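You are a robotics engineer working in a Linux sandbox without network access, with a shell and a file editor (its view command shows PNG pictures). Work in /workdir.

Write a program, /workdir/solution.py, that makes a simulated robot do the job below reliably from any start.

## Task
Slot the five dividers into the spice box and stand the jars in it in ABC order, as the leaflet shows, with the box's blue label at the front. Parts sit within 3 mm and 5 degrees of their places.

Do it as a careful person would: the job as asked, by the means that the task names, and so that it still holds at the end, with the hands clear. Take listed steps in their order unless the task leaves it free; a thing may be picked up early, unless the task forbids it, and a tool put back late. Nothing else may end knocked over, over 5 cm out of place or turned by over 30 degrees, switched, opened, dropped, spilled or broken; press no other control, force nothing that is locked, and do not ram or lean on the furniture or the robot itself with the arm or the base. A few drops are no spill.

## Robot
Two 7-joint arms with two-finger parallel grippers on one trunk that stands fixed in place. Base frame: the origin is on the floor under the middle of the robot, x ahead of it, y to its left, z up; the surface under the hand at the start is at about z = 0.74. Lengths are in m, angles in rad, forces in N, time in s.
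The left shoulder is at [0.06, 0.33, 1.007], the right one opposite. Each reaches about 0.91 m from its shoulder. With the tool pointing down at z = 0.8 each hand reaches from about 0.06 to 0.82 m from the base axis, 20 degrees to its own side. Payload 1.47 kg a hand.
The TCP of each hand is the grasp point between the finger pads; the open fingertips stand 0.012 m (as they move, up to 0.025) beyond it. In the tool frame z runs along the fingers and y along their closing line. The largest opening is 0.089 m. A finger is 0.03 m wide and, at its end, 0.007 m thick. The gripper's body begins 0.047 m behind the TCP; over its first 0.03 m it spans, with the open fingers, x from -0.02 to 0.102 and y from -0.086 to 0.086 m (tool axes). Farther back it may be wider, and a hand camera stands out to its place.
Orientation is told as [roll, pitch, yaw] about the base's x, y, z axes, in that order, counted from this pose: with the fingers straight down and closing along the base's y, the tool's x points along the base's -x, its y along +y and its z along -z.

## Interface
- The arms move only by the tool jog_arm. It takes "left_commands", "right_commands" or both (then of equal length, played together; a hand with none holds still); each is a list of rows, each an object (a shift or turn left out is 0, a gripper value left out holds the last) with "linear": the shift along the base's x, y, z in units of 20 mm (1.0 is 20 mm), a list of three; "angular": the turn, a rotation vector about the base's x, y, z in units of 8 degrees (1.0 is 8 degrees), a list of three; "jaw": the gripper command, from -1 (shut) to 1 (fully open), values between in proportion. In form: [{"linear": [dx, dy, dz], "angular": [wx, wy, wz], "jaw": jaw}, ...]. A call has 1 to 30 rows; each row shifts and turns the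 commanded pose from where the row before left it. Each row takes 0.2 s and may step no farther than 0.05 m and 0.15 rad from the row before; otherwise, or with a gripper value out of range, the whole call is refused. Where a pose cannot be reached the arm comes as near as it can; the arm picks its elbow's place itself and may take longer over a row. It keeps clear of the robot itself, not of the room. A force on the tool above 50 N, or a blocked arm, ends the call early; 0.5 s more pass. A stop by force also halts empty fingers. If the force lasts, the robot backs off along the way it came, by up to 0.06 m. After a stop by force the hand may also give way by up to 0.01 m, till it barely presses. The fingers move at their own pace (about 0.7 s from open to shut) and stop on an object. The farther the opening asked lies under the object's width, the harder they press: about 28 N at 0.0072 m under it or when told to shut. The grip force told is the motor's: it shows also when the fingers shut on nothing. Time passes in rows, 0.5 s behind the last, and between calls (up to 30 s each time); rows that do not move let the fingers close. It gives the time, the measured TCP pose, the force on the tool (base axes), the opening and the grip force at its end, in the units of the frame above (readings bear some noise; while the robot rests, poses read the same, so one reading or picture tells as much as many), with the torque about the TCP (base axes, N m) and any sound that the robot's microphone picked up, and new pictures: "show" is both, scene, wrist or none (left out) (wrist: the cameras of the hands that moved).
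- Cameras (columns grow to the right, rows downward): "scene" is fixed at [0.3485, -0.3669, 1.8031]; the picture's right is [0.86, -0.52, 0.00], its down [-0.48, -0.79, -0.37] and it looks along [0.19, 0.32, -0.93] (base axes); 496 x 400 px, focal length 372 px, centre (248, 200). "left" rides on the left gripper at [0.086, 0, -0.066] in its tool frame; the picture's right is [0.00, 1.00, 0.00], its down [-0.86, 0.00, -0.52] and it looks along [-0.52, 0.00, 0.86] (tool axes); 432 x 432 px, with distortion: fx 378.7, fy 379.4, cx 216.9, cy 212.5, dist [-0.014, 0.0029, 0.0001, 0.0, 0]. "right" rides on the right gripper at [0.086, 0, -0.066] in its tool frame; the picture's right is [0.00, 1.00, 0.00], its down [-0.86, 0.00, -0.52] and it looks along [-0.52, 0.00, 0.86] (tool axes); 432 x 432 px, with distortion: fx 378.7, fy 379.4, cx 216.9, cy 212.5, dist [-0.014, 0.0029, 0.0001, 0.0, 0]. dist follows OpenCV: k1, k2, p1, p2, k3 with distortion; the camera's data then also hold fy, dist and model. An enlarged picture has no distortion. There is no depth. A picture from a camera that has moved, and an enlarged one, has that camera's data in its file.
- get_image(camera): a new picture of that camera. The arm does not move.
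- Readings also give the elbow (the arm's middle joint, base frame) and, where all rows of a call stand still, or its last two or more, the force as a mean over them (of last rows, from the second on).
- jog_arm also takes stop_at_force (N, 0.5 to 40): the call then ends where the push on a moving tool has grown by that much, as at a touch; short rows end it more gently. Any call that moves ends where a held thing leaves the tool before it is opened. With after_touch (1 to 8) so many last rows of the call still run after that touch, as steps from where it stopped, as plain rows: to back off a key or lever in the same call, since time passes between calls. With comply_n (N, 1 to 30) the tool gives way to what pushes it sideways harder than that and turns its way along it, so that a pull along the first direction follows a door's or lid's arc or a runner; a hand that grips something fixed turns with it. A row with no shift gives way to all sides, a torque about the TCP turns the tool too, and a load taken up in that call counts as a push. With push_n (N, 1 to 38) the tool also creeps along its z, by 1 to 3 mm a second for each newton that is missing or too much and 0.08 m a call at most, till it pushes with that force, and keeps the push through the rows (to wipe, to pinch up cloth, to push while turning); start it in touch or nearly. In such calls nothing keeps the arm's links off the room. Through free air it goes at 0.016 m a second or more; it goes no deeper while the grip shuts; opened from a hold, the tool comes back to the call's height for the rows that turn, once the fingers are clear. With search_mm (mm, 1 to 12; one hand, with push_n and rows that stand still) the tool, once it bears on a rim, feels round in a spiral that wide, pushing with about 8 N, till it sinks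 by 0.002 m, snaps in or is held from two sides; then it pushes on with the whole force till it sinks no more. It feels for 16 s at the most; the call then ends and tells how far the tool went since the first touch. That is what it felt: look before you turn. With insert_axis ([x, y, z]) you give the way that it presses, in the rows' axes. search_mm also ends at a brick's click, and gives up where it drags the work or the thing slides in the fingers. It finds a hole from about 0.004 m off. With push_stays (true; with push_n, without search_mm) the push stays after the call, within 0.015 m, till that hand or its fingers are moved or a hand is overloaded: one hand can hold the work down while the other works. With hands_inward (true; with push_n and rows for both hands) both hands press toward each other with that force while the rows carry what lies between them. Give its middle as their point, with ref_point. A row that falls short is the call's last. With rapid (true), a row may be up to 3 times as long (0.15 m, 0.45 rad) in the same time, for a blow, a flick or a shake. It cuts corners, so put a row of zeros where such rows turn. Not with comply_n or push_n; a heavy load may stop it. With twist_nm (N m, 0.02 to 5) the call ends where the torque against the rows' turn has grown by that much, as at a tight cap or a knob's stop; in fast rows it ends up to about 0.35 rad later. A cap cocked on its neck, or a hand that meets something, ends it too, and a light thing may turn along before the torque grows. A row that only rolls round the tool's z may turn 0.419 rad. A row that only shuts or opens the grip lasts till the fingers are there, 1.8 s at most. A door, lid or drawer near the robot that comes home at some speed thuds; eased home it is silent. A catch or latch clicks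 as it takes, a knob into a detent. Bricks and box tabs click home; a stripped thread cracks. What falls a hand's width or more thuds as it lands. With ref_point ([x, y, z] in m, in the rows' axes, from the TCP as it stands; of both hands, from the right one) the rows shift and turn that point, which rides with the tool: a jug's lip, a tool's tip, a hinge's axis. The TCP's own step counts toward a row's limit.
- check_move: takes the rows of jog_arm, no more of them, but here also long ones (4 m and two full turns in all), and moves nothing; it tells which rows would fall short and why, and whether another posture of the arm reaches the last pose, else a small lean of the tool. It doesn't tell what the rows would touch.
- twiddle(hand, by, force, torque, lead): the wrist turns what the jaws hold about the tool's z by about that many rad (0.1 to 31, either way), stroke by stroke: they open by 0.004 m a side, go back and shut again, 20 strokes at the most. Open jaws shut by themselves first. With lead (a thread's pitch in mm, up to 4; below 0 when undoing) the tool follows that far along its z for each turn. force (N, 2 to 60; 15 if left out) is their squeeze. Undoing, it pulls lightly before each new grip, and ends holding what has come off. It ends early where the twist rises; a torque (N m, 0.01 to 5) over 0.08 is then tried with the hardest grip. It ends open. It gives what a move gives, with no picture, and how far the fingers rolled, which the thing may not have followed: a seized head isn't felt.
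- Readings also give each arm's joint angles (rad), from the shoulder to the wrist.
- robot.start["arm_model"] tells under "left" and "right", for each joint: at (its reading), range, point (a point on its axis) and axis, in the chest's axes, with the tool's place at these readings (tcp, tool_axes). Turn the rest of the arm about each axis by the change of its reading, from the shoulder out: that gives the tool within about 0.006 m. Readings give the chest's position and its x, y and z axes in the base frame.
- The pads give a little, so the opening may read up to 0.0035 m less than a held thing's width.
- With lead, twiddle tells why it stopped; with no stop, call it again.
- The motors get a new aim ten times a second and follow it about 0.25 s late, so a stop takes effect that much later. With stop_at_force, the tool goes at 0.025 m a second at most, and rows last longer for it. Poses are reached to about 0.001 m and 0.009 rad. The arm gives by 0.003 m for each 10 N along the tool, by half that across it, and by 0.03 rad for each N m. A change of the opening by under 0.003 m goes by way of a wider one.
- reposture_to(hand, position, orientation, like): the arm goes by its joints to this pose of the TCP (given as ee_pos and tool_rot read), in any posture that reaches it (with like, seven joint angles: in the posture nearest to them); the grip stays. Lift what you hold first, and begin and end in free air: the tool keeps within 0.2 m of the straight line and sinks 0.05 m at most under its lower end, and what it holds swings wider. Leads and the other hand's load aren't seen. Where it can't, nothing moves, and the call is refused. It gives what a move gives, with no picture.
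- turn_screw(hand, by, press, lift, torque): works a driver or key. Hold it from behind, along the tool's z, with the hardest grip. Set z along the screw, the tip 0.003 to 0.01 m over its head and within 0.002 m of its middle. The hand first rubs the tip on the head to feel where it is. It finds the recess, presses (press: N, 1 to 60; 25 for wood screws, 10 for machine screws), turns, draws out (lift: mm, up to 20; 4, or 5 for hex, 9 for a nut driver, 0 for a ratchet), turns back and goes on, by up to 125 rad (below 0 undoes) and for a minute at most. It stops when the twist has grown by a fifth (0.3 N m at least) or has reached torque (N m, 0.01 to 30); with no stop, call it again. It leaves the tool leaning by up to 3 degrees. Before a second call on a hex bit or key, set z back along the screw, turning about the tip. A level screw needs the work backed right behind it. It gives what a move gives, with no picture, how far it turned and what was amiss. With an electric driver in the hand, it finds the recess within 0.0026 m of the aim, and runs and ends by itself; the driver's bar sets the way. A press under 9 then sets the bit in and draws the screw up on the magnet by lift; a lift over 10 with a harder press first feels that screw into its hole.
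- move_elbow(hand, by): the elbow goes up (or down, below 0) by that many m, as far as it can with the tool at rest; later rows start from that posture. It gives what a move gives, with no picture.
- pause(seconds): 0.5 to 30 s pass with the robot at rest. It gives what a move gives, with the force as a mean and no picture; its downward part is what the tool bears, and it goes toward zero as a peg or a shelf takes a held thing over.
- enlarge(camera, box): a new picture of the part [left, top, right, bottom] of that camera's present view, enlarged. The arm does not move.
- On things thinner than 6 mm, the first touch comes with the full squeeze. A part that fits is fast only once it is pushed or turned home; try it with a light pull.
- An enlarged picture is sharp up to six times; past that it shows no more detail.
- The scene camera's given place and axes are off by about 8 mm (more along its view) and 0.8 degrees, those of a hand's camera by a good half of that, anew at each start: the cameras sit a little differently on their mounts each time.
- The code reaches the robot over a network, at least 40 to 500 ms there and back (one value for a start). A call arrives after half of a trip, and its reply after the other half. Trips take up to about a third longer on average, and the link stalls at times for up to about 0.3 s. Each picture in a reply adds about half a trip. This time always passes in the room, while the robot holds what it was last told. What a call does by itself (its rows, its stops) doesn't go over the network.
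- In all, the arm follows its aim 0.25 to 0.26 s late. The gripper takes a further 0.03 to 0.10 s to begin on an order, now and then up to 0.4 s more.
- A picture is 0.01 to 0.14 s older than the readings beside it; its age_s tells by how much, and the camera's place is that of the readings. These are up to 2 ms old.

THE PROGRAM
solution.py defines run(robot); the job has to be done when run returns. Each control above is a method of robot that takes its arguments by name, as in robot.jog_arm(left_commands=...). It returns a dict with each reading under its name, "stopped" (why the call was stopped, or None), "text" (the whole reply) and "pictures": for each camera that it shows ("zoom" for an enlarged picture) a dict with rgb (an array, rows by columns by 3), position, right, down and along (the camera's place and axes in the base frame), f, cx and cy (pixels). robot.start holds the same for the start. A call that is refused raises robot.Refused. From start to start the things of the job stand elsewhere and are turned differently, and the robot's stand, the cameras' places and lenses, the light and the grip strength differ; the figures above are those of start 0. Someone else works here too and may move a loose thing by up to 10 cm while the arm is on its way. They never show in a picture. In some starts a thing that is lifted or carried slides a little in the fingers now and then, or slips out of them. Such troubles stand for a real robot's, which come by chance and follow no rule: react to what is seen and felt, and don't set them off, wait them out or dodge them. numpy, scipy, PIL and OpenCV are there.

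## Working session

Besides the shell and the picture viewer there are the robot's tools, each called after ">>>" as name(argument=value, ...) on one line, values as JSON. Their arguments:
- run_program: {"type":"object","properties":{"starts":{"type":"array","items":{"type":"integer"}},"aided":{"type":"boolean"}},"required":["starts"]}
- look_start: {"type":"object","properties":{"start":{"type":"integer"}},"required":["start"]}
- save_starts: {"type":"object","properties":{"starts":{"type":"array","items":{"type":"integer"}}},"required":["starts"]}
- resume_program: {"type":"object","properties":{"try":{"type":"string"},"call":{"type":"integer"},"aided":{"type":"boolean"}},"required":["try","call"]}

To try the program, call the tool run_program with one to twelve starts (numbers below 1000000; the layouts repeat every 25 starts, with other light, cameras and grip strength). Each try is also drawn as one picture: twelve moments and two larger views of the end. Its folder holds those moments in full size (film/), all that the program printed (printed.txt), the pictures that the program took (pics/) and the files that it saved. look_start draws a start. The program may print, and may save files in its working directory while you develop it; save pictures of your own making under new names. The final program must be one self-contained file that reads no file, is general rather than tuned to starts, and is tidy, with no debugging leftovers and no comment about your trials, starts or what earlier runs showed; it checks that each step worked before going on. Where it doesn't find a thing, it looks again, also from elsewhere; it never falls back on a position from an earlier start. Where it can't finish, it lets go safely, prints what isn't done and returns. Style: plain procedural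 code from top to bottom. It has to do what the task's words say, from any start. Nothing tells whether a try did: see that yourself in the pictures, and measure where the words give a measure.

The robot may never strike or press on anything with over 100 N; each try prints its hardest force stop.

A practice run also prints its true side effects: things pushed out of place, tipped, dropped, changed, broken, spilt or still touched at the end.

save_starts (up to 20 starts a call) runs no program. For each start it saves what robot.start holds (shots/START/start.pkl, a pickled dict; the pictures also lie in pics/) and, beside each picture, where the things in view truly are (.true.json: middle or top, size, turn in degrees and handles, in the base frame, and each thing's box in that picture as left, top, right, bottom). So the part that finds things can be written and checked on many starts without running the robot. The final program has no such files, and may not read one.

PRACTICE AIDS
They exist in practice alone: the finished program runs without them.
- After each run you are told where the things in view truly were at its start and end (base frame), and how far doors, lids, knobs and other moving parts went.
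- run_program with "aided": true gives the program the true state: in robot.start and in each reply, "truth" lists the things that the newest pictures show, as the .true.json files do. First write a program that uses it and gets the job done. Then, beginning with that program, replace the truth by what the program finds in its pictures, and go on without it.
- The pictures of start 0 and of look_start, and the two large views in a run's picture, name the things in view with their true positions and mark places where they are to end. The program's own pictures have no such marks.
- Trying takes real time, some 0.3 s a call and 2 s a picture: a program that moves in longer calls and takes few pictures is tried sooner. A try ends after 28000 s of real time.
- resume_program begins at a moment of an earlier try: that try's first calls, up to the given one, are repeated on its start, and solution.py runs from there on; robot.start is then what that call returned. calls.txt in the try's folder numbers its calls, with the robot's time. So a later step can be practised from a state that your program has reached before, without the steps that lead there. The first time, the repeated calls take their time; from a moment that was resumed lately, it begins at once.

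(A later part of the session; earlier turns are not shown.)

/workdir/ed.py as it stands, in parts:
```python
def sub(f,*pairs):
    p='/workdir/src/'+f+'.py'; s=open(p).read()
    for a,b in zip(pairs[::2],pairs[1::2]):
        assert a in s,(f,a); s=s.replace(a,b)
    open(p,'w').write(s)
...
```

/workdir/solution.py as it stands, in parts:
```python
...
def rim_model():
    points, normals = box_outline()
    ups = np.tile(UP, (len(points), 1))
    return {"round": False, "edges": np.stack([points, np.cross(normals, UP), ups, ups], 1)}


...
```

```bash
cd /workdir && cat src/j_box.py src/k_div.py src/z_run.py src/dbg.py build.py mkexp.py x2.py x3.py ed.py lib.py dv.py
```

```text
# ---------------------------------------------------------------- bringing the box to the front

def box_is_handy(box, limit):
    """Whether the left hand reaches all cells, and the right hand all grooves, with the box at this pose."""
    corners = place(box, [(x * 1.5 * PITCH, y * PITCH, 0.92) for x in (-1, 1) for y in (-1, 1)])
    return all(reaches(hand, point, tool_axes(bearing(hand, point)), limit) for hand in SHOULDER for point in corners)


def box_way(start, goal, turning):
    """Poses for sliding the box, which turns within that part of the way (from, to)."""
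    turn, poses = wrap(goal[2] - start[2]), []
    marks = [(0.0, 0.0), (turning[0], 0.0), (turning[1], 1.0), (1.0, 1.0)]
    ends = [np.r_[start[:2] + slid * (goal[:2] - start[:2]), start[2] + turned * turn] for slid, turned in marks]
    for a, b in zip(ends, ends[1:]):
        steps = math.ceil(max(np.linalg.norm(b[:2] - a[:2]) / 0.012, abs(b[2] - a[2]) / 0.07))
        poses += [a + (b - a) * (k + 1) / steps for k in range(steps)]
    return [np.array(start)] + poses


def swept(way):
    return [prism(pose, BOX_HALF, 1.0) for pose in way]


def jars_in_way(way):
    middles = np.array([at_height(pose, 0) for pose in state["jars"].values()])
    distance = gaps(middles, swept(way)) - JAR_RADIUS
    return [name for name, gap in zip(state["jars"], distance) if gap.min() < min(0.012, gap[0] - 0.002)]


def way_is_open(way):
    """Whether the box keeps on the table and off the leaflet and the dividers' rack."""
    rim = np.concatenate([place(pose, box_outline()[0][::5] * [1.06, 1.06, 0]) for pose in way[2:]])
    stubs = [(x, y, 0) for x in np.linspace(-0.088, 0.088, 9) for y in (-0.092, 0.092)]
    stubs += [(x * (0.118 if abs(k) == 1 else 0.09), k * RACK_PITCH, 0) for x in (-1, 1) for k in range(-2, 3)]
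    distance = gaps(place(state["rack"], stubs), swept(way)).min(0)
    return on_map(state["surface"], rim).all() and distance.min() > min(0.012, distance[0] - 0.002) and distance[-1] > 0.025


def plan_wall_grasp(way):
    """The hand and the grasp on a wall that can follow the box along this way, or None."""
    prisms = [jar_prism(pose) for name, pose in state["jars"].items() if name not in jars_in_way(way)] + [FAR_AWAY]
    best = (FULL_STRETCH, None)
    for hand in SHOULDER:
        for side, flip in itertools.product(np.arange(4) * math.pi / 2, (-1, 1)):
            wall = toward(side) * np.r_[BOX_HALF - BOX_WALL / 2, 0]
            grasp = at_height(wall, BOX_RIM + 0.003), tool_axes(side + flip * math.pi / 2)
            tools = [on_thing(pose, grasp) for pose in way] + [on_thing(way[k], grasp, 0.1) for k in (0, -1)]
            strain = max(np.linalg.norm(wrist_span(hand, *tool)) for tool in tools)
            if strain < best[0] and all(reaches(hand, *tool, FULL_STRETCH) for tool in tools):
                if all(room(tool, DIVIDER_OPENING, prisms) > 0.005 for tool in tools[:len(way):3] + tools[-3:]):
                    best = (strain, (hand, grasp))
    return best[1]


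def plan_slide():
    """The way for the box to a handy place that has the fewest jars in it, with the hand and the grasp."""
    start, options = state["box"], []
    for x, y in itertools.product(np.arange(0.41, 0.6, 0.015), np.arange(-0.14, 0.14, 0.015)):
        goal = np.array([x, y, BOX_FRONT_YAW])
        if box_is_handy(goal, EASY_STRETCH):
            for turning in ((0, 1), (0, 0), (0.5, 0.5), (0.5, 1), (1, 1)):
                way = box_way(start, goal, turning)
                options.append((len(jars_in_way(way)) + 3 * np.linalg.norm(goal[:2] - start[:2]) + 0.002 * len(way), way))
    for _, way in sorted(options, key=lambda option: option[0]):
        hold = plan_wall_grasp(way) if way_is_open(way) else None
        if hold is not None:
            return way, *hold
    raise RuntimeError("there is no room to bring the box to the front")


def slide_box(way, hand, grasp):
    """Take the box by a wall and slide it along the way."""
    use(hand)
    tool = on_thing(way[0], grasp)
    over_wall = not travel(hand, shifted(tool, 0.07 * UP), opening=DIVIDER_OPENING)
    rim = at_height(state["box"], 0.0), rotation(state["box"][2] * UP)
    seen = over_wall and seen_shift(look(hand), rim_model(), rim, tool[1][:, 1], 0.002) is not None
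    if seen and not move(hand, [tool], 0.05, stop_at_force=5.0):
        set_opening(hand, 0.0)
        if holds(hand, BOX_WALL):
            if not move(hand, [on_thing(pose, grasp, 0.0015) for pose in way] + [on_thing(way[-1], grasp)], rest=1):
                state["box"] = way[-1]
    withdraw(hand, DIVIDER_OPENING)
    measure_box(hand)


def bring_box_to_front():
    """Slide the box to where the hands reach into it, with its label toward the robot."""
    for _ in range(14):
        if box_is_handy(state["box"], EASY_STRETCH + 0.008) and abs(wrap(state["box"][2] - BOX_FRONT_YAW)) < 0.07:
            return
        way, hand, grasp = plan_slide()
        in_way = jars_in_way(way)
        note('slide', way[0].round(3), way[-1].round(3), len(way), hand, grasp[0].round(3), in_way)  #dbg
        if in_way:
            set_aside(in_way[0], swept(way))
        else:
            slide_box(way, hand, grasp)
    raise RuntimeError("the box could not be brought to the front")


# ---------------------------------------------------------------- handling dividers

def standing(pose, top):
    """The pose (middle, axes) of a divider that stands at this x, y and yaw with its top at this height."""
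    return at_height(pose, top - DIVIDER_HEIGHT / 2), rotation(pose[2] * UP)


def plan_handover(giver, grip, taker, new_grip):
    """A pose in the air at which one hand holds a divider across its height and the other gets at its top."""
    for swing in (0.0, 0.35, -0.35, 0.7, -0.7):
        side = toward(SIDE[taker] * math.pi / 2 + swing)
        face, top = unit(UP - side), unit(UP + side)
        pose = MEETING_POINT, np.stack([np.cross(face, top), face, top], 1)
        tools = (giver, on_part(pose, grip)), (taker, on_part(pose, new_grip))
        if all(reaches(hand, *tool) and abs(wrist_angle(hand, *tool)) < 2.2 for hand, tool in tools):
            return pose
    return None


def ways_into(model, groove, prisms):
    """For each hand and grip that gets a divider into its grooves: the effort, its pose there and the handover."""
    ways, grips = {}, model["grips"]
    for cost, hand, number, seat in reversed(ways_to_grip(model, standing(groove, BOX_RIM), prisms)):
        if grips[number]["along"] == 0:
            ways[hand, number] = cost + 0.1 * (hand == "left"), seat, None
    for (taker, new_number), (cost, seat, _) in sorted(ways.items(), key=lambda way: -way[1][0]):
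        for number, grip in enumerate(grips):
            if grip["up"] == 1 and 0.05 < abs(grip["along"]) < model["half"][0]:
                meeting = plan_handover(other(taker), grip, taker, grips[new_number])
                if meeting is not None:
                    ways[other(taker), number] = cost + 5 * abs(grip["along"]), seat, (meeting, grips[new_number])
    return ways


def measure_divider(key):
    """Look at a divider in the rack from above and note its pose; gives whether it stands there."""
    guess = state["racked"][key]
    facing = wrap(2 * (guess[2] - bearing("right", guess))) / 2
    for wrist in (facing, 0.0):
        views = look_at("right", at_height(guess, RACKED_TOP), 0.27, wrist)
        pose = fit_outline(views, guess, divider_outline(RACK_ORDER[key])) if views else None
        if pose is not None:
            note('divider', key, pose.round(4), (1000 * (pose - guess)).round(1))  #dbg
            state["racked"][key] = pose
            return True
    return False


def hand_over(giver, grip, meeting, new_grip):
    """Pass the held divider to the other hand; gives whether that holds it."""
    taker, held, tool = other(giver), on_part(meeting, grip), on_part(meeting, new_grip)
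    there = not (travel(giver, held, TURNING_HEIGHT, 0.15) or settle(giver, held, 0.001, 3)) and holds(giver, grip["width"])
    if there and not travel(taker, backed(tool, 0.07), opening=DIVIDER_OPENING):
        look(taker)  #dbg
        if not (move(taker, [tool], 0.05, stop_at_force=5.0) or settle(taker, tool, 0.001, 3)):
            set_opening(taker, 0.0)
            note('handed', reading(taker, 'gripper_width'), reading(taker, 'wrist_force'), reading(giver, 'gripper_width'), reading(giver, 'wrist_force'))  #dbg
            look(taker)  #dbg
            if holds(taker, DIVIDER_THICK):
                set_opening(giver, grip["opening"])
                move(giver, [backed(held, 0.08)], 0.08)
                park(giver)
                return True
        set_opening(taker, DIVIDER_OPENING)
        move(taker, [backed(tool, 0.08)], 0.08)
    note('NO HANDOVER')  #dbg
    park(taker)
    return False


def wiggle(hand, yaw, along, across, push):
    """Bear down lightly with the held divider while it goes to and fro along itself and a little across."""
    phase = np.linspace(0, 2 * math.pi, 31)
    path = np.c_[along * np.arcsin(np.sin(phase)) / (math.pi / 2), across, np.zeros(31)]
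    rows = [row(step) for step in np.diff(place((0, 0, yaw), path), axis=0)]
    stopped = jog(hand, rows, push_n=push, insert_axis=[0.0, 0.0, -1.0])
    state["aim"][hand] = tool_pose(hand)
    return stopped


def lower_divider(hand, grip, seat):
    """Bring the held divider over the box, feel for its grooves and work it down; gives whether it went in."""
    tool, yaw = on_part(seat, grip), angle_of(seat[1][:, 0])
    above = shifted(tool, (DIVIDER_HEIGHT + 0.01) * UP)
    if travel(hand, shifted(tool, DIVIDER_LIFT * UP), tool[0][2] + DIVIDER_LIFT, 0.15):
        return False
    look(hand)  #dbg
    if move(hand, [above], 0.06, rest=1) or settle(hand, above, 0.001, 3):
        return False
    move(hand, [shifted(tool, (DIVIDER_HEIGHT - 0.006) * UP)], 0.015, stop_at_force=0.6)
    aside, weave = np.r_[0, np.ones(29), 0], np.sin(np.linspace(0, 6 * math.pi, 31))
    sweeps = [0.0, 0.001, -0.001, 0.0, 0.002, -0.002]
    for _ in range(12):
        height = tool_pose(hand)[0][2] - tool[0][2]
        note('lowered', (1000 * (tool_pose(hand)[0] - tool[0]) @ seat[1]).round(1), np.degrees(turn_between(tool[1], tool_pose(hand)[1])).round(2), reading(hand, 'wrist_force'), reading(hand, 'ft_torque'))  #dbg
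        if height < 0.003 or not holds(hand, DIVIDER_THICK):
            break
        if height < DIVIDER_HEIGHT - 0.005:
            wiggle(hand, yaw, 0.001, 0.001 * weave, 3.0)
        elif sweeps:
            wiggle(hand, yaw, 0.003 if len(sweeps) > 3 else 0.0045, sweeps.pop(0) * aside, 1.0)
    return height < 0.012 and holds(hand, DIVIDER_THICK)


def press_divider(hand, kind, groove):
    """Press a divider home near both its ends with the shut fingers; gives whether its top lies at its height."""
    heights = []
    heading = groove[2] + math.pi * (abs(wrap(groove[2] - heading_and_lean(tool_pose(hand)[1])[0])) > math.pi / 2)
    for end in (1, -1):
        top = place(groove, (end * (DIVIDER_LENGTH[kind] / 2 - 0.027), 0.0, BOX_RIM + fingertip(0.0)))
        travel(hand, (top + 0.018 * UP, tool_axes(heading)), 0.845, opening=0.0)
        move(hand, [(top - 0.005 * UP, tool_axes(heading))], 0.02, stop_at_force=8.0)
        heights.append(tool_pose(hand)[0][2] - top[2])
    note('pressed', (1000 * np.array(heights)).round(1))  #dbg
    return max(np.abs(heights)) < 0.0025


def move_divider(model, key, pose, groove):
    """Take a divider from this pose toward its grooves; gives the hand that put it in, or None if it's elsewhere."""
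    prisms = obstacles(key)
    onward = ways_into(model, groove, prisms)
    plan = plan_pick(model, pose, prisms, onward)
    if plan is None:
        raise RuntimeError(f"a {model['name']} is out of reach")
    hand, number, pose, rest = plan
    _, seat, handover = onward.get((hand, number), (0.0, None, None))
    note('move divider', hand, number, model["grips"][number]["along"], model["grips"][number]["up"], 'rest' * (rest is not None), 'handover' * (handover is not None))  #dbg
    if handover:
        use(other(hand))
    grip = take_part(hand, model, pose, model["grips"][number], DIVIDER_LIFT)
    if grip is None:
        return None
    if handover and hand_over(hand, grip, *handover):
        hand, grip, handover = other(hand), handover[1], None
    if not (rest or handover) and lower_divider(hand, grip, seat):
        withdraw(hand, grip["opening"])
        return hand
    note('NOT IN', reading(hand, 'gripper_width'), tool_pose(hand)[0])  #dbg
    rests = (rest for rest in resting_poses(model, grip["up"], pose[0], prisms) if effort(hand, rest, grip, prisms) is not None)
    put_part_down(hand, grip, ([rest] if rest else list(itertools.islice(rests, 2))) + [pose])
    return None


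def fit_divider(kind, spot):
    """Take a divider of this kind from the rack and slot it into its grooves; if it ends elsewhere, fetch it there."""
    model = divider_model(kind)
    key = min((k for k in state["racked"] if RACK_ORDER[k] == kind),
              key=lambda k: np.linalg.norm(state["racked"][k][:2] - SHOULDER["right"][:2]))
    state["let go at"] = state["racked"][key]
    for attempt in range(8):
        measure_box("right")
        if attempt == 0 and measure_divider(key):
            pose = standing(state["racked"][key], RACKED_TOP)
        else:
            pose = find_part(model, key, state["let go at"])
        if pose[1][2, 2] < -0.7:
            pose = pose[0], pose[1] * [1, -1, -1]
        groove = combine(state["box"], spot)
        hand = move_divider(model, key, pose, groove)
        if hand and (press_divider(hand, kind, groove) or press_divider(hand, kind, groove)):
            del state["racked"][key]
            state["fitted"].append((kind, spot))
            return
    raise RuntimeError(f"a {kind} divider could not be fitted")


# ---------------------------------------------------------------- the job

def run(robot):
    state.clear()
    state.update(robot=robot, reply=robot.start, prints=lid_prints(), jars={}, racked={}, fitted=[], failed=[])
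    state["aim"] = {hand: tool_pose(hand) for hand in SHOULDER}
    state["mount"] = {hand: np.zeros(7) for hand in SHOULDER}
    state["table shade"] = {}
    state["heights"] = np.full(table_grid(0).shape[:2], TABLE)
    try:
        survey()
        bring_box_to_front()
        for kind, spot in GROOVES:
            fit_divider(kind, spot)
        measure_box("left")
        for name in JARS:
            stand_jar(name)
        measure_box("left")
    except (RuntimeError, robot.Refused) as why:
        print("Not done:", why)
        note("Not done:", why)  #dbg
    for hand in SHOULDER:
        park(hand)
import pickle
import time as _time
LOG = {'views': [], 'calls': []}
def note(*a):
    line = f"[{state['reply']['time_s']:.0f} c{len(LOG['calls'])} v{len(LOG['views'])}] " + ' '.join(str(x) for x in a)
    open('notes.txt', 'a').write(line + '\n')
def keep(hand, p, held):
    p = dict(p); p.update(hand=hand, held=held, opening=reading(hand, 'gripper_width'), tool=tool_pose(hand), q=reading(hand, 'joint angles'), time=state['reply']['time_s'], tag=sys._getframe(2).f_code.co_name + '<' + sys._getframe(3).f_code.co_name, snap=snapshot())
    LOG['views'].append(p)
def snapshot():
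    import copy
    return copy.deepcopy({k: v for k, v in state.items() if k not in ('robot', 'reply', 'prints', 'heights', 'surface')})
class Proxy:
    def __init__(s, r): s.r = r; s.Refused = r.Refused; s.start = r.start
    def __getattr__(s, n):
        def f(**k):
            out = getattr(s.r, n)(**k)
            LOG['calls'].append((n, k, {a: b for a, b in out.items() if a != 'pictures'}))
            if out.get('stopped') and 'as much as was asked' not in out['stopped']: note('  STOP', n, out['stopped'][:110])
            return out
        return f
import sys
_run = run
def run(robot):
    np.set_printoptions(suppress=True, linewidth=200)
    t0 = _time.time()
    try:
        _run(Proxy(robot))
    finally:
        LOG['state'] = {k: v for k, v in state.items() if k not in ('robot', 'reply', 'prints')}
        pickle.dump(LOG, open('log.pkl', 'wb'))
        note('real time', round(_time.time() - t0))
import glob,sys
src=''.join(open(f).read() for f in sorted(glob.glob('/workdir/src/[a-z]_*.py')))
if 'final' in sys.argv:
    src=''.join(l for l in src.splitlines(True) if not l.rstrip().endswith('#dbg')).rstrip()+'\n'
else:
    src+=''.join(open(f).read() for f in sys.argv[1:])+open('/workdir/src/dbg.py').read()
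compile(src,'solution.py','exec'); open('/workdir/solution.py','w').write(src); print(len(src.splitlines()),'lines')
"""python mkexp.py RUN VIEW body.py : solution.py = debug build + state of that view's snapshot + body's exp()"""
import sys,pickle,base64,subprocess,zlib
d=pickle.load(open(f'/workdir/runs/{sys.argv[1]}/log.pkl','rb'))
snap=dict(d['views'][int(sys.argv[2])]['snap']); snap.pop('dbg',None)
for k in ('heights','surface'): snap[k]=d['state'][k]
blob=base64.b64encode(zlib.compress(pickle.dumps(snap))).decode()
open('/tmp/exp_tail.py','w').write(f'''
import pickle,base64,zlib
def restore(robot):
    state.clear(); state.update(pickle.loads(zlib.decompress(base64.b64decode("{blob}"))))
    state.update(robot=robot,reply=robot.start,prints=lid_prints())
    if "left_ee_pos" not in robot.start: state["reply"]=robot.pause(seconds=0.5)
    state["aim"]={{h:tool_pose(h) for h in SHOULDER}}
'''+open(sys.argv[3]).read()+'''
def run(robot):
    restore(robot); exp()
''')
subprocess.run(['python','build.py','/tmp/exp_tail.py'],cwd='/workdir')

RNG=np.random.default_rng(0)
SAMPLES=[]
def drop_test(name):
    for _ in range(4):
        plan=plan_into_cell(name)
        if plan is None:
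            set_aside(name); continue
        hand,grasp,goal=plan
        made=take_jar(hand,name,grasp)
        if made is None:
            find_jar(name); continue
        a=state['aim'][hand]; b=carried(on_jar(goal,made),made)
        poses=route(hand,[b],0.15)
        k=int(len(poses)*RNG.uniform(0.35,0.95))
        rows=[row(q[0]-p[0],turn_between(p[1],q[1])) for p,q in zip(poses,poses[1:])][:k+2]
        rows[max(len(rows)-3,0)]['jaw']=2*0.047/FULL_OPENING-1
        jog(hand,rows); state['aim'][hand]=tool_pose(hand)
        at=tool_pose(hand)[0]
        withdraw(hand,JAR_OPENING)
        del state['jars'][name]
        first=len(LOG['views'])
        views=look_at('left',(at[0],at[1],0.78),0.42)
        T=[t for t in TRUTH[0] if t['name'].startswith(name)]
        if name in note_jars(views) and (not T or T[0]['tilt']<8):
            note('DROP upright',name,at.round(3),T and T[0]['centre']); return True
        c=np.array(T[0]['centre'])+np.r_[RNG.normal(0,0.01,2),0] if T else at_height(at,0.78)
        for w,sl in ((1.3,0.3),(-1.3,0.3),(0,0)):
            look_at('left',c,0.3,w,-sl*toward(bearing('left',c)+w)[:2])
            T=[t for t in TRUTH[0] if t['name'].startswith(name)] or T
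        note('DROP fallen',name,at.round(3),T and (T[0]['centre'],T[0]['tilt'],T[0]['yaw']))
        LOG.setdefault('samples',[]).append((name,first,len(LOG['views']),T))
        state['jars'].pop(name,None)
        return False
TRUTH=[[]]
def look(hand,held=None):
    r=state["robot"].get_image(camera=hand); picture=r["pictures"][hand]; TRUTH[0]=r.get('truth',[])
    if isinstance(TRUTH[0],dict): TRUTH[0]=TRUTH[0].get('things',[])
    view = make_view(hand, picture, reading(hand, "gripper_width"), held)
    keep(hand, picture, held)
    return view
_stand=stand_jar
def stand_jar(name):
    global RNG
    if name=='anise': RNG=np.random.default_rng(int(abs(state['rack'][0])*1e5))
    try:
        if name in state['jars'] and (RNG.random()<0.3 or drop_test(name)): _stand(name)
    except RuntimeError as e: note('ERR',e)

RNG=np.random.default_rng(0)
TRUTH=[[]]
def look(hand,held=None):
    r=state["robot"].get_image(camera=hand); picture=r["pictures"][hand]; TRUTH[0]=r.get('truth',[])
    if isinstance(TRUTH[0],dict): TRUTH[0]=TRUTH[0].get('things',[])
    view = make_view(hand, picture, reading(hand, "gripper_width"), held)
    keep(hand, picture, held); LOG['views'][-1]['truth']=TRUTH[0]
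    return view
def still_there(*a): return True
_fit=fit_divider
def drop_divider(kind,spot):
    key = min((k for k in state["racked"] if RACK_ORDER[k] == kind), key=lambda k: np.linalg.norm(state["racked"][k][:2] - SHOULDER["right"][:2]))
    if not measure_divider(key):
        del state['racked'][key]; return
    plan = plan_divider(key, combine(state["box"], spot))
    if plan is None:
        del state['racked'][key]; return
    hand,grasp,goal=plan
    made=take_divider(hand,key,grasp)
    if made is not None:
        poses=route(hand,[on_thing(goal, made, DIVIDER_LIFT)],0.15)
        k=int(len(poses)*RNG.uniform(0.0,0.95))
        rows=[row(q[0]-p[0],turn_between(p[1],q[1])) for p,q in zip(poses,poses[1:])][:k+3]
        rows[max(len(rows)-3,0)]['jaw']=2*0.012/FULL_OPENING-1
        jog(hand,rows); state['aim'][hand]=tool_pose(hand)
    at=tool_pose(hand)[0]
    withdraw(hand,DIVIDER_OPENING)
    del state['racked'][key]
    first=len(LOG['views']); c=at_height(at,0.77)
    for w,sl in ((1.3,0.35),(0,0),(-1.3,0.35)):
        look_at('right',c,0.38,w,-sl*toward(bearing('right',c)+w)[:2])
    note('DROP',kind,at.round(3),[(t['name'],t['centre'],t['tilt'],t['yaw']) for t in TRUTH[0] if 'divider' in t['name'] and t['tilt']>3])
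    LOG.setdefault('samples',[]).append((kind,first,len(LOG['views']),at))
def fit_divider(kind,spot):
    global RNG
    if spot==GROOVES[0][1]:
        RNG=np.random.default_rng(int(abs(state['rack'][0])*1e5)); state['mode']=RNG.random()
    if kind=='long' and state['mode']<0.45: return _fit(kind,spot)
    drop_divider(kind,spot)
def stand_jar(name): pass
def bring_box_to_front(f=bring_box_to_front): f()
def sub(f,*pairs):
    p='/workdir/src/'+f+'.py'; s=open(p).read()
    for a,b in zip(pairs[::2],pairs[1::2]):
        assert a in s,(f,a); s=s.replace(a,b)
    open(p,'w').write(s)
def swap(f,start,end,new):
    p='/workdir/src/'+f+'.py'; s=open(p).read()
    i=s.index(start); j=len(s) if end is None else s.index(end,i+1)
    open(p,'w').write(s[:i]+new+s[j:])
import glob,sys
_src=''.join(open(f).read() for f in sorted(glob.glob('/workdir/src/[a-z]_*.py')))
exec(compile(_src,'src','exec'))
import pickle
def logs(pattern):
    return {int(f.split('_start')[1].split('/')[0]):pickle.load(open(f,'rb')) for f in sorted(glob.glob(f'/workdir/runs/{pattern}/log.pkl'))}
note=lambda *a:print(*a)
def load(run):
    d=pickle.load(open(f'/workdir/runs/{run}/log.pkl','rb')); state.update(d['state']); state['prints']=lid_prints(); return d
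def getview(d,i,snap=True):
    v=d['views'][i]
    if snap: state.update(v['snap'])
    return make_view(v['hand'],v,v['opening'],v['held'])
import pickle,sys,cv2,numpy as np
from mont import mont
d=pickle.load(open(sys.argv[1]+'/log.pkl','rb'))
cols=int(sys.argv[2]); sc=float(sys.argv[3])
idx=[int(a) for a in sys.argv[4:]] or range(len(d['views']))
ims=[]
for i in idx:
    v=d['views'][i]; im=cv2.resize(v['rgb'],None,fx=sc,fy=sc,interpolation=cv2.INTER_AREA if sc<1 else cv2.INTER_CUBIC).copy()
    cv2.putText(im,f"{i} {v['tag'][:14]} {v['hand'][0]}",(4,14),0,0.5,(255,255,0),1); ims.append(im)
mont(ims,cols,'v/a.png')
```

```bash
cd /workdir && python build.py && ls runs | tail -20
```

```text
1795 lines
022_start211
022_start218
023_start309
023_start310
023_start311
023_start313
023_start314
023_start315
023_start316
023_start319
023_start320
023_start321
023_start322
023_start323
024_start225
024_start226
024_start227
024_start228
024_start235
024_start240
```

>>> run_program(starts=[313,319,321,322])

```text
start 313: the program crashed; ended at 98 s after 37 calls; force stops 0; side effects: none; picture: runs/025_start313/film.png
truly, at the start (base frame, m): spice box middle [0.644, 0.016, 0.766], turned 4.0 degrees; long divider middle [0.642, -0.285, 0.766], turned -121.0 degrees; long divider middle [0.574, -0.243, 0.766], turned -121.0 degrees; short divider middle [0.54, -0.222, 0.766], turned -121.0 degrees; short divider middle [0.608, -0.264, 0.766], turned -121.0 degrees; short divider middle [0.676, -0.306, 0.766], turned -121.0 degrees; anise jar middle [0.633, 0.332, 0.779], turned -94.0 degrees; basil jar middle [0.713, 0.251, 0.779], turned -110.0 degrees; chilli jar middle [0.453, 0.42, 0.779], turned -136.0 degrees; dill jar middle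 [0.62, 0.166, 0.779], turned -96.0 degrees; fennel jar middle [0.801, 0.299, 0.779], turned -76.0 degrees; ginger jar middle [0.513, 0.186, 0.779], turned -68.0 degrees; mace jar middle [0.611, 0.448, 0.779], turned -101.0 degrees; nutmeg jar middle [0.547, 0.359, 0.779], turned -120.0 degrees; pepper jar middle [0.722, 0.174, 0.779], turned -91.0 degrees; salt jar middle [0.627, 0.234, 0.779], turned -90.0 degrees
truly, at the end (base frame, m): spice box middle [0.644, 0.016, 0.766], turned 4.0 degrees; long divider middle [0.642, -0.285, 0.766], turned -121.0 degrees; long divider middle [0.574, -0.243, 0.766], turned -121.0 degrees; short divider middle [0.54, -0.222, 0.766], turned -121.0 degrees; short divider middle [0.608, -0.264, 0.766], turned -121.0 degrees; short divider middle [0.676, -0.306, 0.766], turned -121.0 degrees; anise jar middle [0.633, 0.332, 0.779], turned -94.0 degrees; basil jar middle [0.713, 0.251, 0.779], turned -110.0 degrees; chilli jar middle [0.453, 0.42, 0.779], turned -136.0 degrees; dill jar middle [0.62, 0.166, 0.779], turned -96.0 degrees; fennel jar middle [0.801, 0.299, 0.779], turned -76.0 degrees; ginger jar middle [0.513, 0.186, 0.779], turned -68.0 degrees; mace jar middle [0.611, 0.448, 0.779], turned -101.0 degrees; nutmeg jar middle [0.547, 0.359, 0.779], turned -120.0 degrees; pepper jar middle [0.722, 0.174, 0.779], turned -91.0 degrees; salt jar middle [0.627, 0.234, 0.779], turned -90.0 degrees
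Traceback (most recent call last):
  File "solution.py", line 1791, in run
    _run(Proxy(robot))
    ~~~~^^^^^^^^^^^^^^
  File "solution.py", line 1752, in run
    bring_box_to_front()
    ~~~~~~~~~~~~~~~~~~^^
  File "solution.py", line 1571, in bring_box_to_front
    slide_box(way, hand, grasp)
    ~~~~~~~~~^^^^^^^^^^^^^^^^^^
  File "solution.py", line 1550, in slide_box
    seen = over_wall and seen_shift(look(hand), rim_model(), rim, tool[1][:, 1], 0.002) is not None
                         ~~~~~~~~~~^^^^^^^^^^^^^^^^^^^^^^^^^^^^^^^^^^^^^^^^^^^^^^^^^^^^
  File "solution.py", line 941, in seen_shift
    scores = pose_scores(view, smoothed(edge_field(view, []), 2.0), [], model, pose[0] + steps[:, None] * direction,
  File "solution.py", line 865, in pose_scores
    for paint, (_, spots) in zip(paints, model["paints"]):
                                         ~~~~~^^^^^^^^^^
KeyError: 'paints'

start 319: the program crashed; ended at 171 s after 70 calls; force stops 0; side effects: none; picture: runs/025_start319/film.png
truly, at the start (base frame, m): spice box middle [0.588, -0.167, 0.766], turned -88.0 degrees; long divider middle [0.553, -0.448, 0.766], turned -60.0 degrees; long divider middle [0.484, -0.488, 0.766], turned -60.0 degrees; short divider middle [0.449, -0.508, 0.766], turned -60.0 degrees; short divider middle [0.518, -0.468, 0.766], turned -60.0 degrees; short divider middle [0.588, -0.428, 0.766], turned -60.0 degrees; anise jar middle [0.63, 0.193, 0.779], turned -108.0 degrees; basil jar middle [0.823, 0.055, 0.779], turned 97.0 degrees; chilli jar middle [0.454, 0.214, 0.779], turned -84.0 degrees; dill jar middle [0.637, 0.02, 0.779], turned -100.0 degrees; fennel jar middle [0.841, 0.243, 0.779], turned -50.0 degrees; ginger jar middle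 [0.437, -0.043, 0.779], turned -66.0 degrees; mace jar middle [0.599, 0.308, 0.779], turned -100.0 degrees; nutmeg jar middle [0.438, 0.113, 0.779], turned -109.0 degrees; pepper jar middle [0.742, 0.029, 0.779], turned -125.0 degrees; salt jar middle [0.654, 0.098, 0.779], turned -124.0 degrees
truly, at the end (base frame, m): spice box middle [0.588, -0.167, 0.766], turned -88.0 degrees; long divider middle [0.553, -0.448, 0.766], turned -60.0 degrees; long divider middle [0.484, -0.488, 0.766], turned -60.0 degrees; short divider middle [0.449, -0.508, 0.766], turned -60.0 degrees; short divider middle [0.518, -0.468, 0.766], turned -60.0 degrees; short divider middle [0.588, -0.428, 0.766], turned -60.0 degrees; anise jar middle [0.63, 0.193, 0.779], turned -108.0 degrees; basil jar middle [0.823, 0.055, 0.779], turned 97.0 degrees; chilli jar middle [0.454, 0.214, 0.779], turned -84.0 degrees; fennel jar middle [0.841, 0.243, 0.779], turned -50.0 degrees; ginger jar middle [0.52, 0.099, 0.779], turned -66.0 degrees; mace jar middle [0.599, 0.308, 0.779], turned -100.0 degrees; nutmeg jar middle [0.438, 0.113, 0.779], turned -109.0 degrees; pepper jar middle [0.742, 0.029, 0.779], turned -125.0 degrees; thyme jar middle [0.54, 0.18, 0.779], turned -90.0 degrees; turmeric jar middle [0.713, 0.22, 0.779], turned -131.0 degrees
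Traceback (most recent call last):
  File "solution.py", line 1791, in run
    _run(Proxy(robot))
    ~~~~^^^^^^^^^^^^^^
  File "solution.py", line 1752, in run
    bring_box_to_front()
    ~~~~~~~~~~~~~~~~~~^^
  File "solution.py", line 1571, in bring_box_to_front
    slide_box(way, hand, grasp)
    ~~~~~~~~~^^^^^^^^^^^^^^^^^^
  File "solution.py", line 1550, in slide_box
    seen = over_wall and seen_shift(look(hand), rim_model(), rim, tool[1][:, 1], 0.002) is not None
                         ~~~~~~~~~~^^^^^^^^^^^^^^^^^^^^^^^^^^^^^^^^^^^^^^^^^^^^^^^^^^^^
  File "solution.py", line 941, in seen_shift
    scores = pose_scores(view, smoothed(edge_field(view, []), 2.0), [], model, pose[0] + steps[:, None] * direction,
  File "solution.py", line 865, in pose_scores
    for paint, (_, spots) in zip(paints, model["paints"]):
                                         ~~~~~^^^^^^^^^^
KeyError: 'paints'

start 321: the program crashed; ended at 136 s after 55 calls; force stops 0; side effects: none; picture: runs/025_start321/film.png
truly, at the start (base frame, m): spice box middle [0.64, 0.042, 0.766], turned -91.0 degrees; long divider middle [0.59, -0.212, 0.766], turned -65.0 degrees; long divider middle [0.517, -0.245, 0.766], turned -65.0 degrees; short divider middle [0.481, -0.262, 0.766], turned -65.0 degrees; short divider middle [0.553, -0.228, 0.766], turned -65.0 degrees; short divider middle [0.626, -0.195, 0.766], turned -65.0 degrees; anise jar middle [0.7, 0.386, 0.779], turned -103.0 degrees; basil jar middle [0.763, 0.289, 0.779], turned -91.0 degrees; chilli jar middle [0.609, 0.509, 0.779], turned -105.0 degrees; dill jar middle [0.683, 0.217, 0.779], turned -103.0 degrees; fennel jar middle [0.863, 0.379, 0.779], turned -35.0 degrees; ginger jar middle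 [0.488, 0.147, 0.779], turned -74.0 degrees; mace jar middle [0.764, 0.46, 0.779], turned -106.0 degrees; nutmeg jar middle [0.61, 0.409, 0.779], turned -109.0 degrees; pepper jar middle [0.753, 0.22, 0.779], turned -117.0 degrees; salt jar middle [0.692, 0.305, 0.779], turned -128.0 degrees
truly, at the end (base frame, m): spice box middle [0.64, 0.042, 0.766], turned -91.0 degrees; long divider middle [0.59, -0.212, 0.766], turned -65.0 degrees; long divider middle [0.517, -0.245, 0.766], turned -65.0 degrees; short divider middle [0.553, -0.228, 0.766], turned -65.0 degrees; anise jar middle [0.7, 0.386, 0.779], turned -103.0 degrees; basil jar middle [0.763, 0.289, 0.779], turned -91.0 degrees; chilli jar middle [0.609, 0.509, 0.779], turned -105.0 degrees; dill jar middle [0.683, 0.217, 0.779], turned -103.0 degrees; fennel jar middle [0.863, 0.379, 0.779], turned -35.0 degrees; ginger jar middle [0.36, -0.12, 0.779], turned -74.0 degrees; mace jar middle [0.764, 0.46, 0.779], turned -106.0 degrees; nutmeg jar middle [0.61, 0.409, 0.779], turned -109.0 degrees; pepper jar middle [0.753, 0.22, 0.779], turned -117.0 degrees; salt jar middle [0.692, 0.305, 0.779], turned -128.0 degrees; thyme jar middle [0.562, 0.318, 0.779], turned -70.0 degrees; turmeric jar middle [0.768, 0.394, 0.779], turned -88.0 degrees
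Traceback (most recent call last):
  File "solution.py", line 1791, in run
    _run(Proxy(robot))
    ~~~~^^^^^^^^^^^^^^
  File "solution.py", line 1752, in run
    bring_box_to_front()
    ~~~~~~~~~~~~~~~~~~^^
  File "solution.py", line 1571, in bring_box_to_front
    slide_box(way, hand, grasp)
    ~~~~~~~~~^^^^^^^^^^^^^^^^^^
  File "solution.py", line 1550, in slide_box
    seen = over_wall and seen_shift(look(hand), rim_model(), rim, tool[1][:, 1], 0.002) is not None
                         ~~~~~~~~~~^^^^^^^^^^^^^^^^^^^^^^^^^^^^^^^^^^^^^^^^^^^^^^^^^^^^
  File "solution.py", line 941, in seen_shift
    scores = pose_scores(view, smoothed(edge_field(view, []), 2.0), [], model, pose[0] + steps[:, None] * direction,
  File "solution.py", line 865, in pose_scores
    for paint, (_, spots) in zip(paints, model["paints"]):
                                         ~~~~~^^^^^^^^^^
KeyError: 'paints'

start 322: the program crashed; ended at 105 s after 39 calls; force stops 0; side effects: none; picture: runs/025_start322/film.png
truly, at the start (base frame, m): spice box middle [0.599, -0.077, 0.766], turned -19.0 degrees; long divider middle [0.659, -0.413, 0.766], turned -115.0 degrees; long divider middle [0.586, -0.38, 0.766], turned -115.0 degrees; short divider middle [0.55, -0.363, 0.766], turned -115.0 degrees; short divider middle [0.623, -0.396, 0.766], turned -115.0 degrees; short divider middle [0.695, -0.43, 0.766], turned -115.0 degrees; anise jar middle [0.634, 0.278, 0.779], turned -97.0 degrees; basil jar middle [0.781, 0.204, 0.779], turned -98.0 degrees; chilli jar middle [0.488, 0.346, 0.779], turned -92.0 degrees; dill jar middle [0.62, 0.11, 0.779], turned -108.0 degrees; fennel jar middle [0.84, 0.328, 0.779], turned -40.0 degrees; ginger jar middle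 [0.514, 0.131, 0.779], turned -77.0 degrees; mace jar middle [0.634, 0.369, 0.779], turned -55.0 degrees; nutmeg jar middle [0.565, 0.298, 0.779], turned -85.0 degrees; pepper jar middle [0.697, 0.139, 0.779], turned 117.0 degrees; salt jar middle [0.697, 0.215, 0.779], turned -87.0 degrees
truly, at the end (base frame, m): spice box middle [0.599, -0.077, 0.766], turned -19.0 degrees; long divider middle [0.659, -0.413, 0.766], turned -115.0 degrees; long divider middle [0.586, -0.38, 0.766], turned -115.0 degrees; short divider middle [0.55, -0.363, 0.766], turned -115.0 degrees; short divider middle [0.623, -0.396, 0.766], turned -115.0 degrees; short divider middle [0.695, -0.43, 0.766], turned -115.0 degrees; anise jar middle [0.634, 0.278, 0.779], turned -97.0 degrees; basil jar middle [0.781, 0.204, 0.779], turned -98.0 degrees; chilli jar middle [0.488, 0.346, 0.779], turned -92.0 degrees; dill jar middle [0.62, 0.11, 0.779], turned -108.0 degrees; fennel jar middle [0.84, 0.328, 0.779], turned -40.0 degrees; ginger jar middle [0.514, 0.131, 0.779], turned -77.0 degrees; mace jar middle [0.634, 0.369, 0.779], turned -55.0 degrees; nutmeg jar middle [0.565, 0.298, 0.779], turned -85.0 degrees; pepper jar middle [0.697, 0.139, 0.779], turned 117.0 degrees; salt jar middle [0.697, 0.215, 0.779], turned -87.0 degrees
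Traceback (most recent call last):
  File "solution.py", line 1791, in run
    _run(Proxy(robot))
    ~~~~^^^^^^^^^^^^^^
  File "solution.py", line 1752, in run
    bring_box_to_front()
    ~~~~~~~~~~~~~~~~~~^^
  File "solution.py", line 1571, in bring_box_to_front
    slide_box(way, hand, grasp)
    ~~~~~~~~~^^^^^^^^^^^^^^^^^^
  File "solution.py", line 1550, in slide_box
    seen = over_wall and seen_shift(look(hand), rim_model(), rim, tool[1][:, 1], 0.002) is not None
                         ~~~~~~~~~~^^^^^^^^^^^^^^^^^^^^^^^^^^^^^^^^^^^^^^^^^^^^^^^^^^^^
  File "solution.py", line 941, in seen_shift
    scores = pose_scores(view, smoothed(edge_field(view, []), 2.0), [], model, pose[0] + steps[:, None] * direction,
  File "solution.py", line 865, in pose_scores
    for paint, (_, spots) in zip(paints, model["paints"]):
                                         ~~~~~^^^^^^^^^^
KeyError: 'paints'
```

```bash
cd /workdir && PYTHONPATH=/workdir python - <<'E'
from ed import *
sub('g_spot','return {"round": False, "edges"','return {"round": False, "paints": [], "edges"')
E
python build.py; python -m pyflakes solution.py 2>&1 | head
```

```text
1795 lines
python3.13: No module named pyflakes
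```

>>> run_program(starts=[313])

```text
start 313: the program ran to its end; ended at 931 s after 394 calls; force stops 0; side effects: none; picture: runs/026_start313/film.png
truly, at the start (base frame, m): spice box middle [0.644, 0.016, 0.766], turned 4.0 degrees; long divider middle [0.642, -0.285, 0.766], turned -121.0 degrees; long divider middle [0.574, -0.243, 0.766], turned -121.0 degrees; short divider middle [0.54, -0.222, 0.766], turned -121.0 degrees; short divider middle [0.608, -0.264, 0.766], turned -121.0 degrees; short divider middle [0.676, -0.306, 0.766], turned -121.0 degrees; anise jar middle [0.633, 0.332, 0.779], turned -94.0 degrees; basil jar middle [0.713, 0.251, 0.779], turned -110.0 degrees; chilli jar middle [0.453, 0.42, 0.779], turned -136.0 degrees; dill jar middle [0.62, 0.166, 0.779], turned -96.0 degrees; fennel jar middle [0.801, 0.299, 0.779], turned -76.0 degrees; ginger jar middle [0.513, 0.186, 0.779], turned -68.0 degrees; mace jar middle [0.611, 0.448, 0.779], turned -101.0 degrees; nutmeg jar middle [0.547, 0.359, 0.779], turned -120.0 degrees; pepper jar middle [0.722, 0.174, 0.779], turned -91.0 degrees; salt jar middle [0.627, 0.234, 0.779], turned -90.0 degrees
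truly, at the end (base frame, m): spice box middle [0.458, -0.004, 0.766], turned -89.0 degrees; long divider middle [0.428, -0.005, 0.772], turned -89.0 degrees; long divider middle [0.487, -0.003, 0.772], turned -89.0 degrees; short divider middle [0.456, 0.053, 0.772], turned -179.0 degrees; short divider middle [0.457, -0.004, 0.772], turned -179.0 degrees; short divider middle [0.459, -0.062, 0.772], turned -179.0 degrees; anise jar middle [0.514, 0.083, 0.791], turned -89.0 degrees; basil jar middle [0.515, 0.025, 0.791], turned -89.0 degrees; chilli jar middle [0.517, -0.032, 0.791], turned -88.0 degrees; dill jar middle [0.516, -0.088, 0.791], turned -88.0 degrees; fennel jar middle [0.455, 0.081, 0.791], turned -89.0 degrees; ginger jar middle [0.457, 0.025, 0.791], turned -88.0 degrees; mace jar middle [0.457, -0.033, 0.791], turned -88.0 degrees; nutmeg jar middle [0.459, -0.091, 0.791], turned -88.0 degrees; pepper jar middle [0.397, 0.082, 0.791], turned -89.0 degrees; salt jar middle [0.399, 0.024, 0.791], turned -89.0 degrees
```

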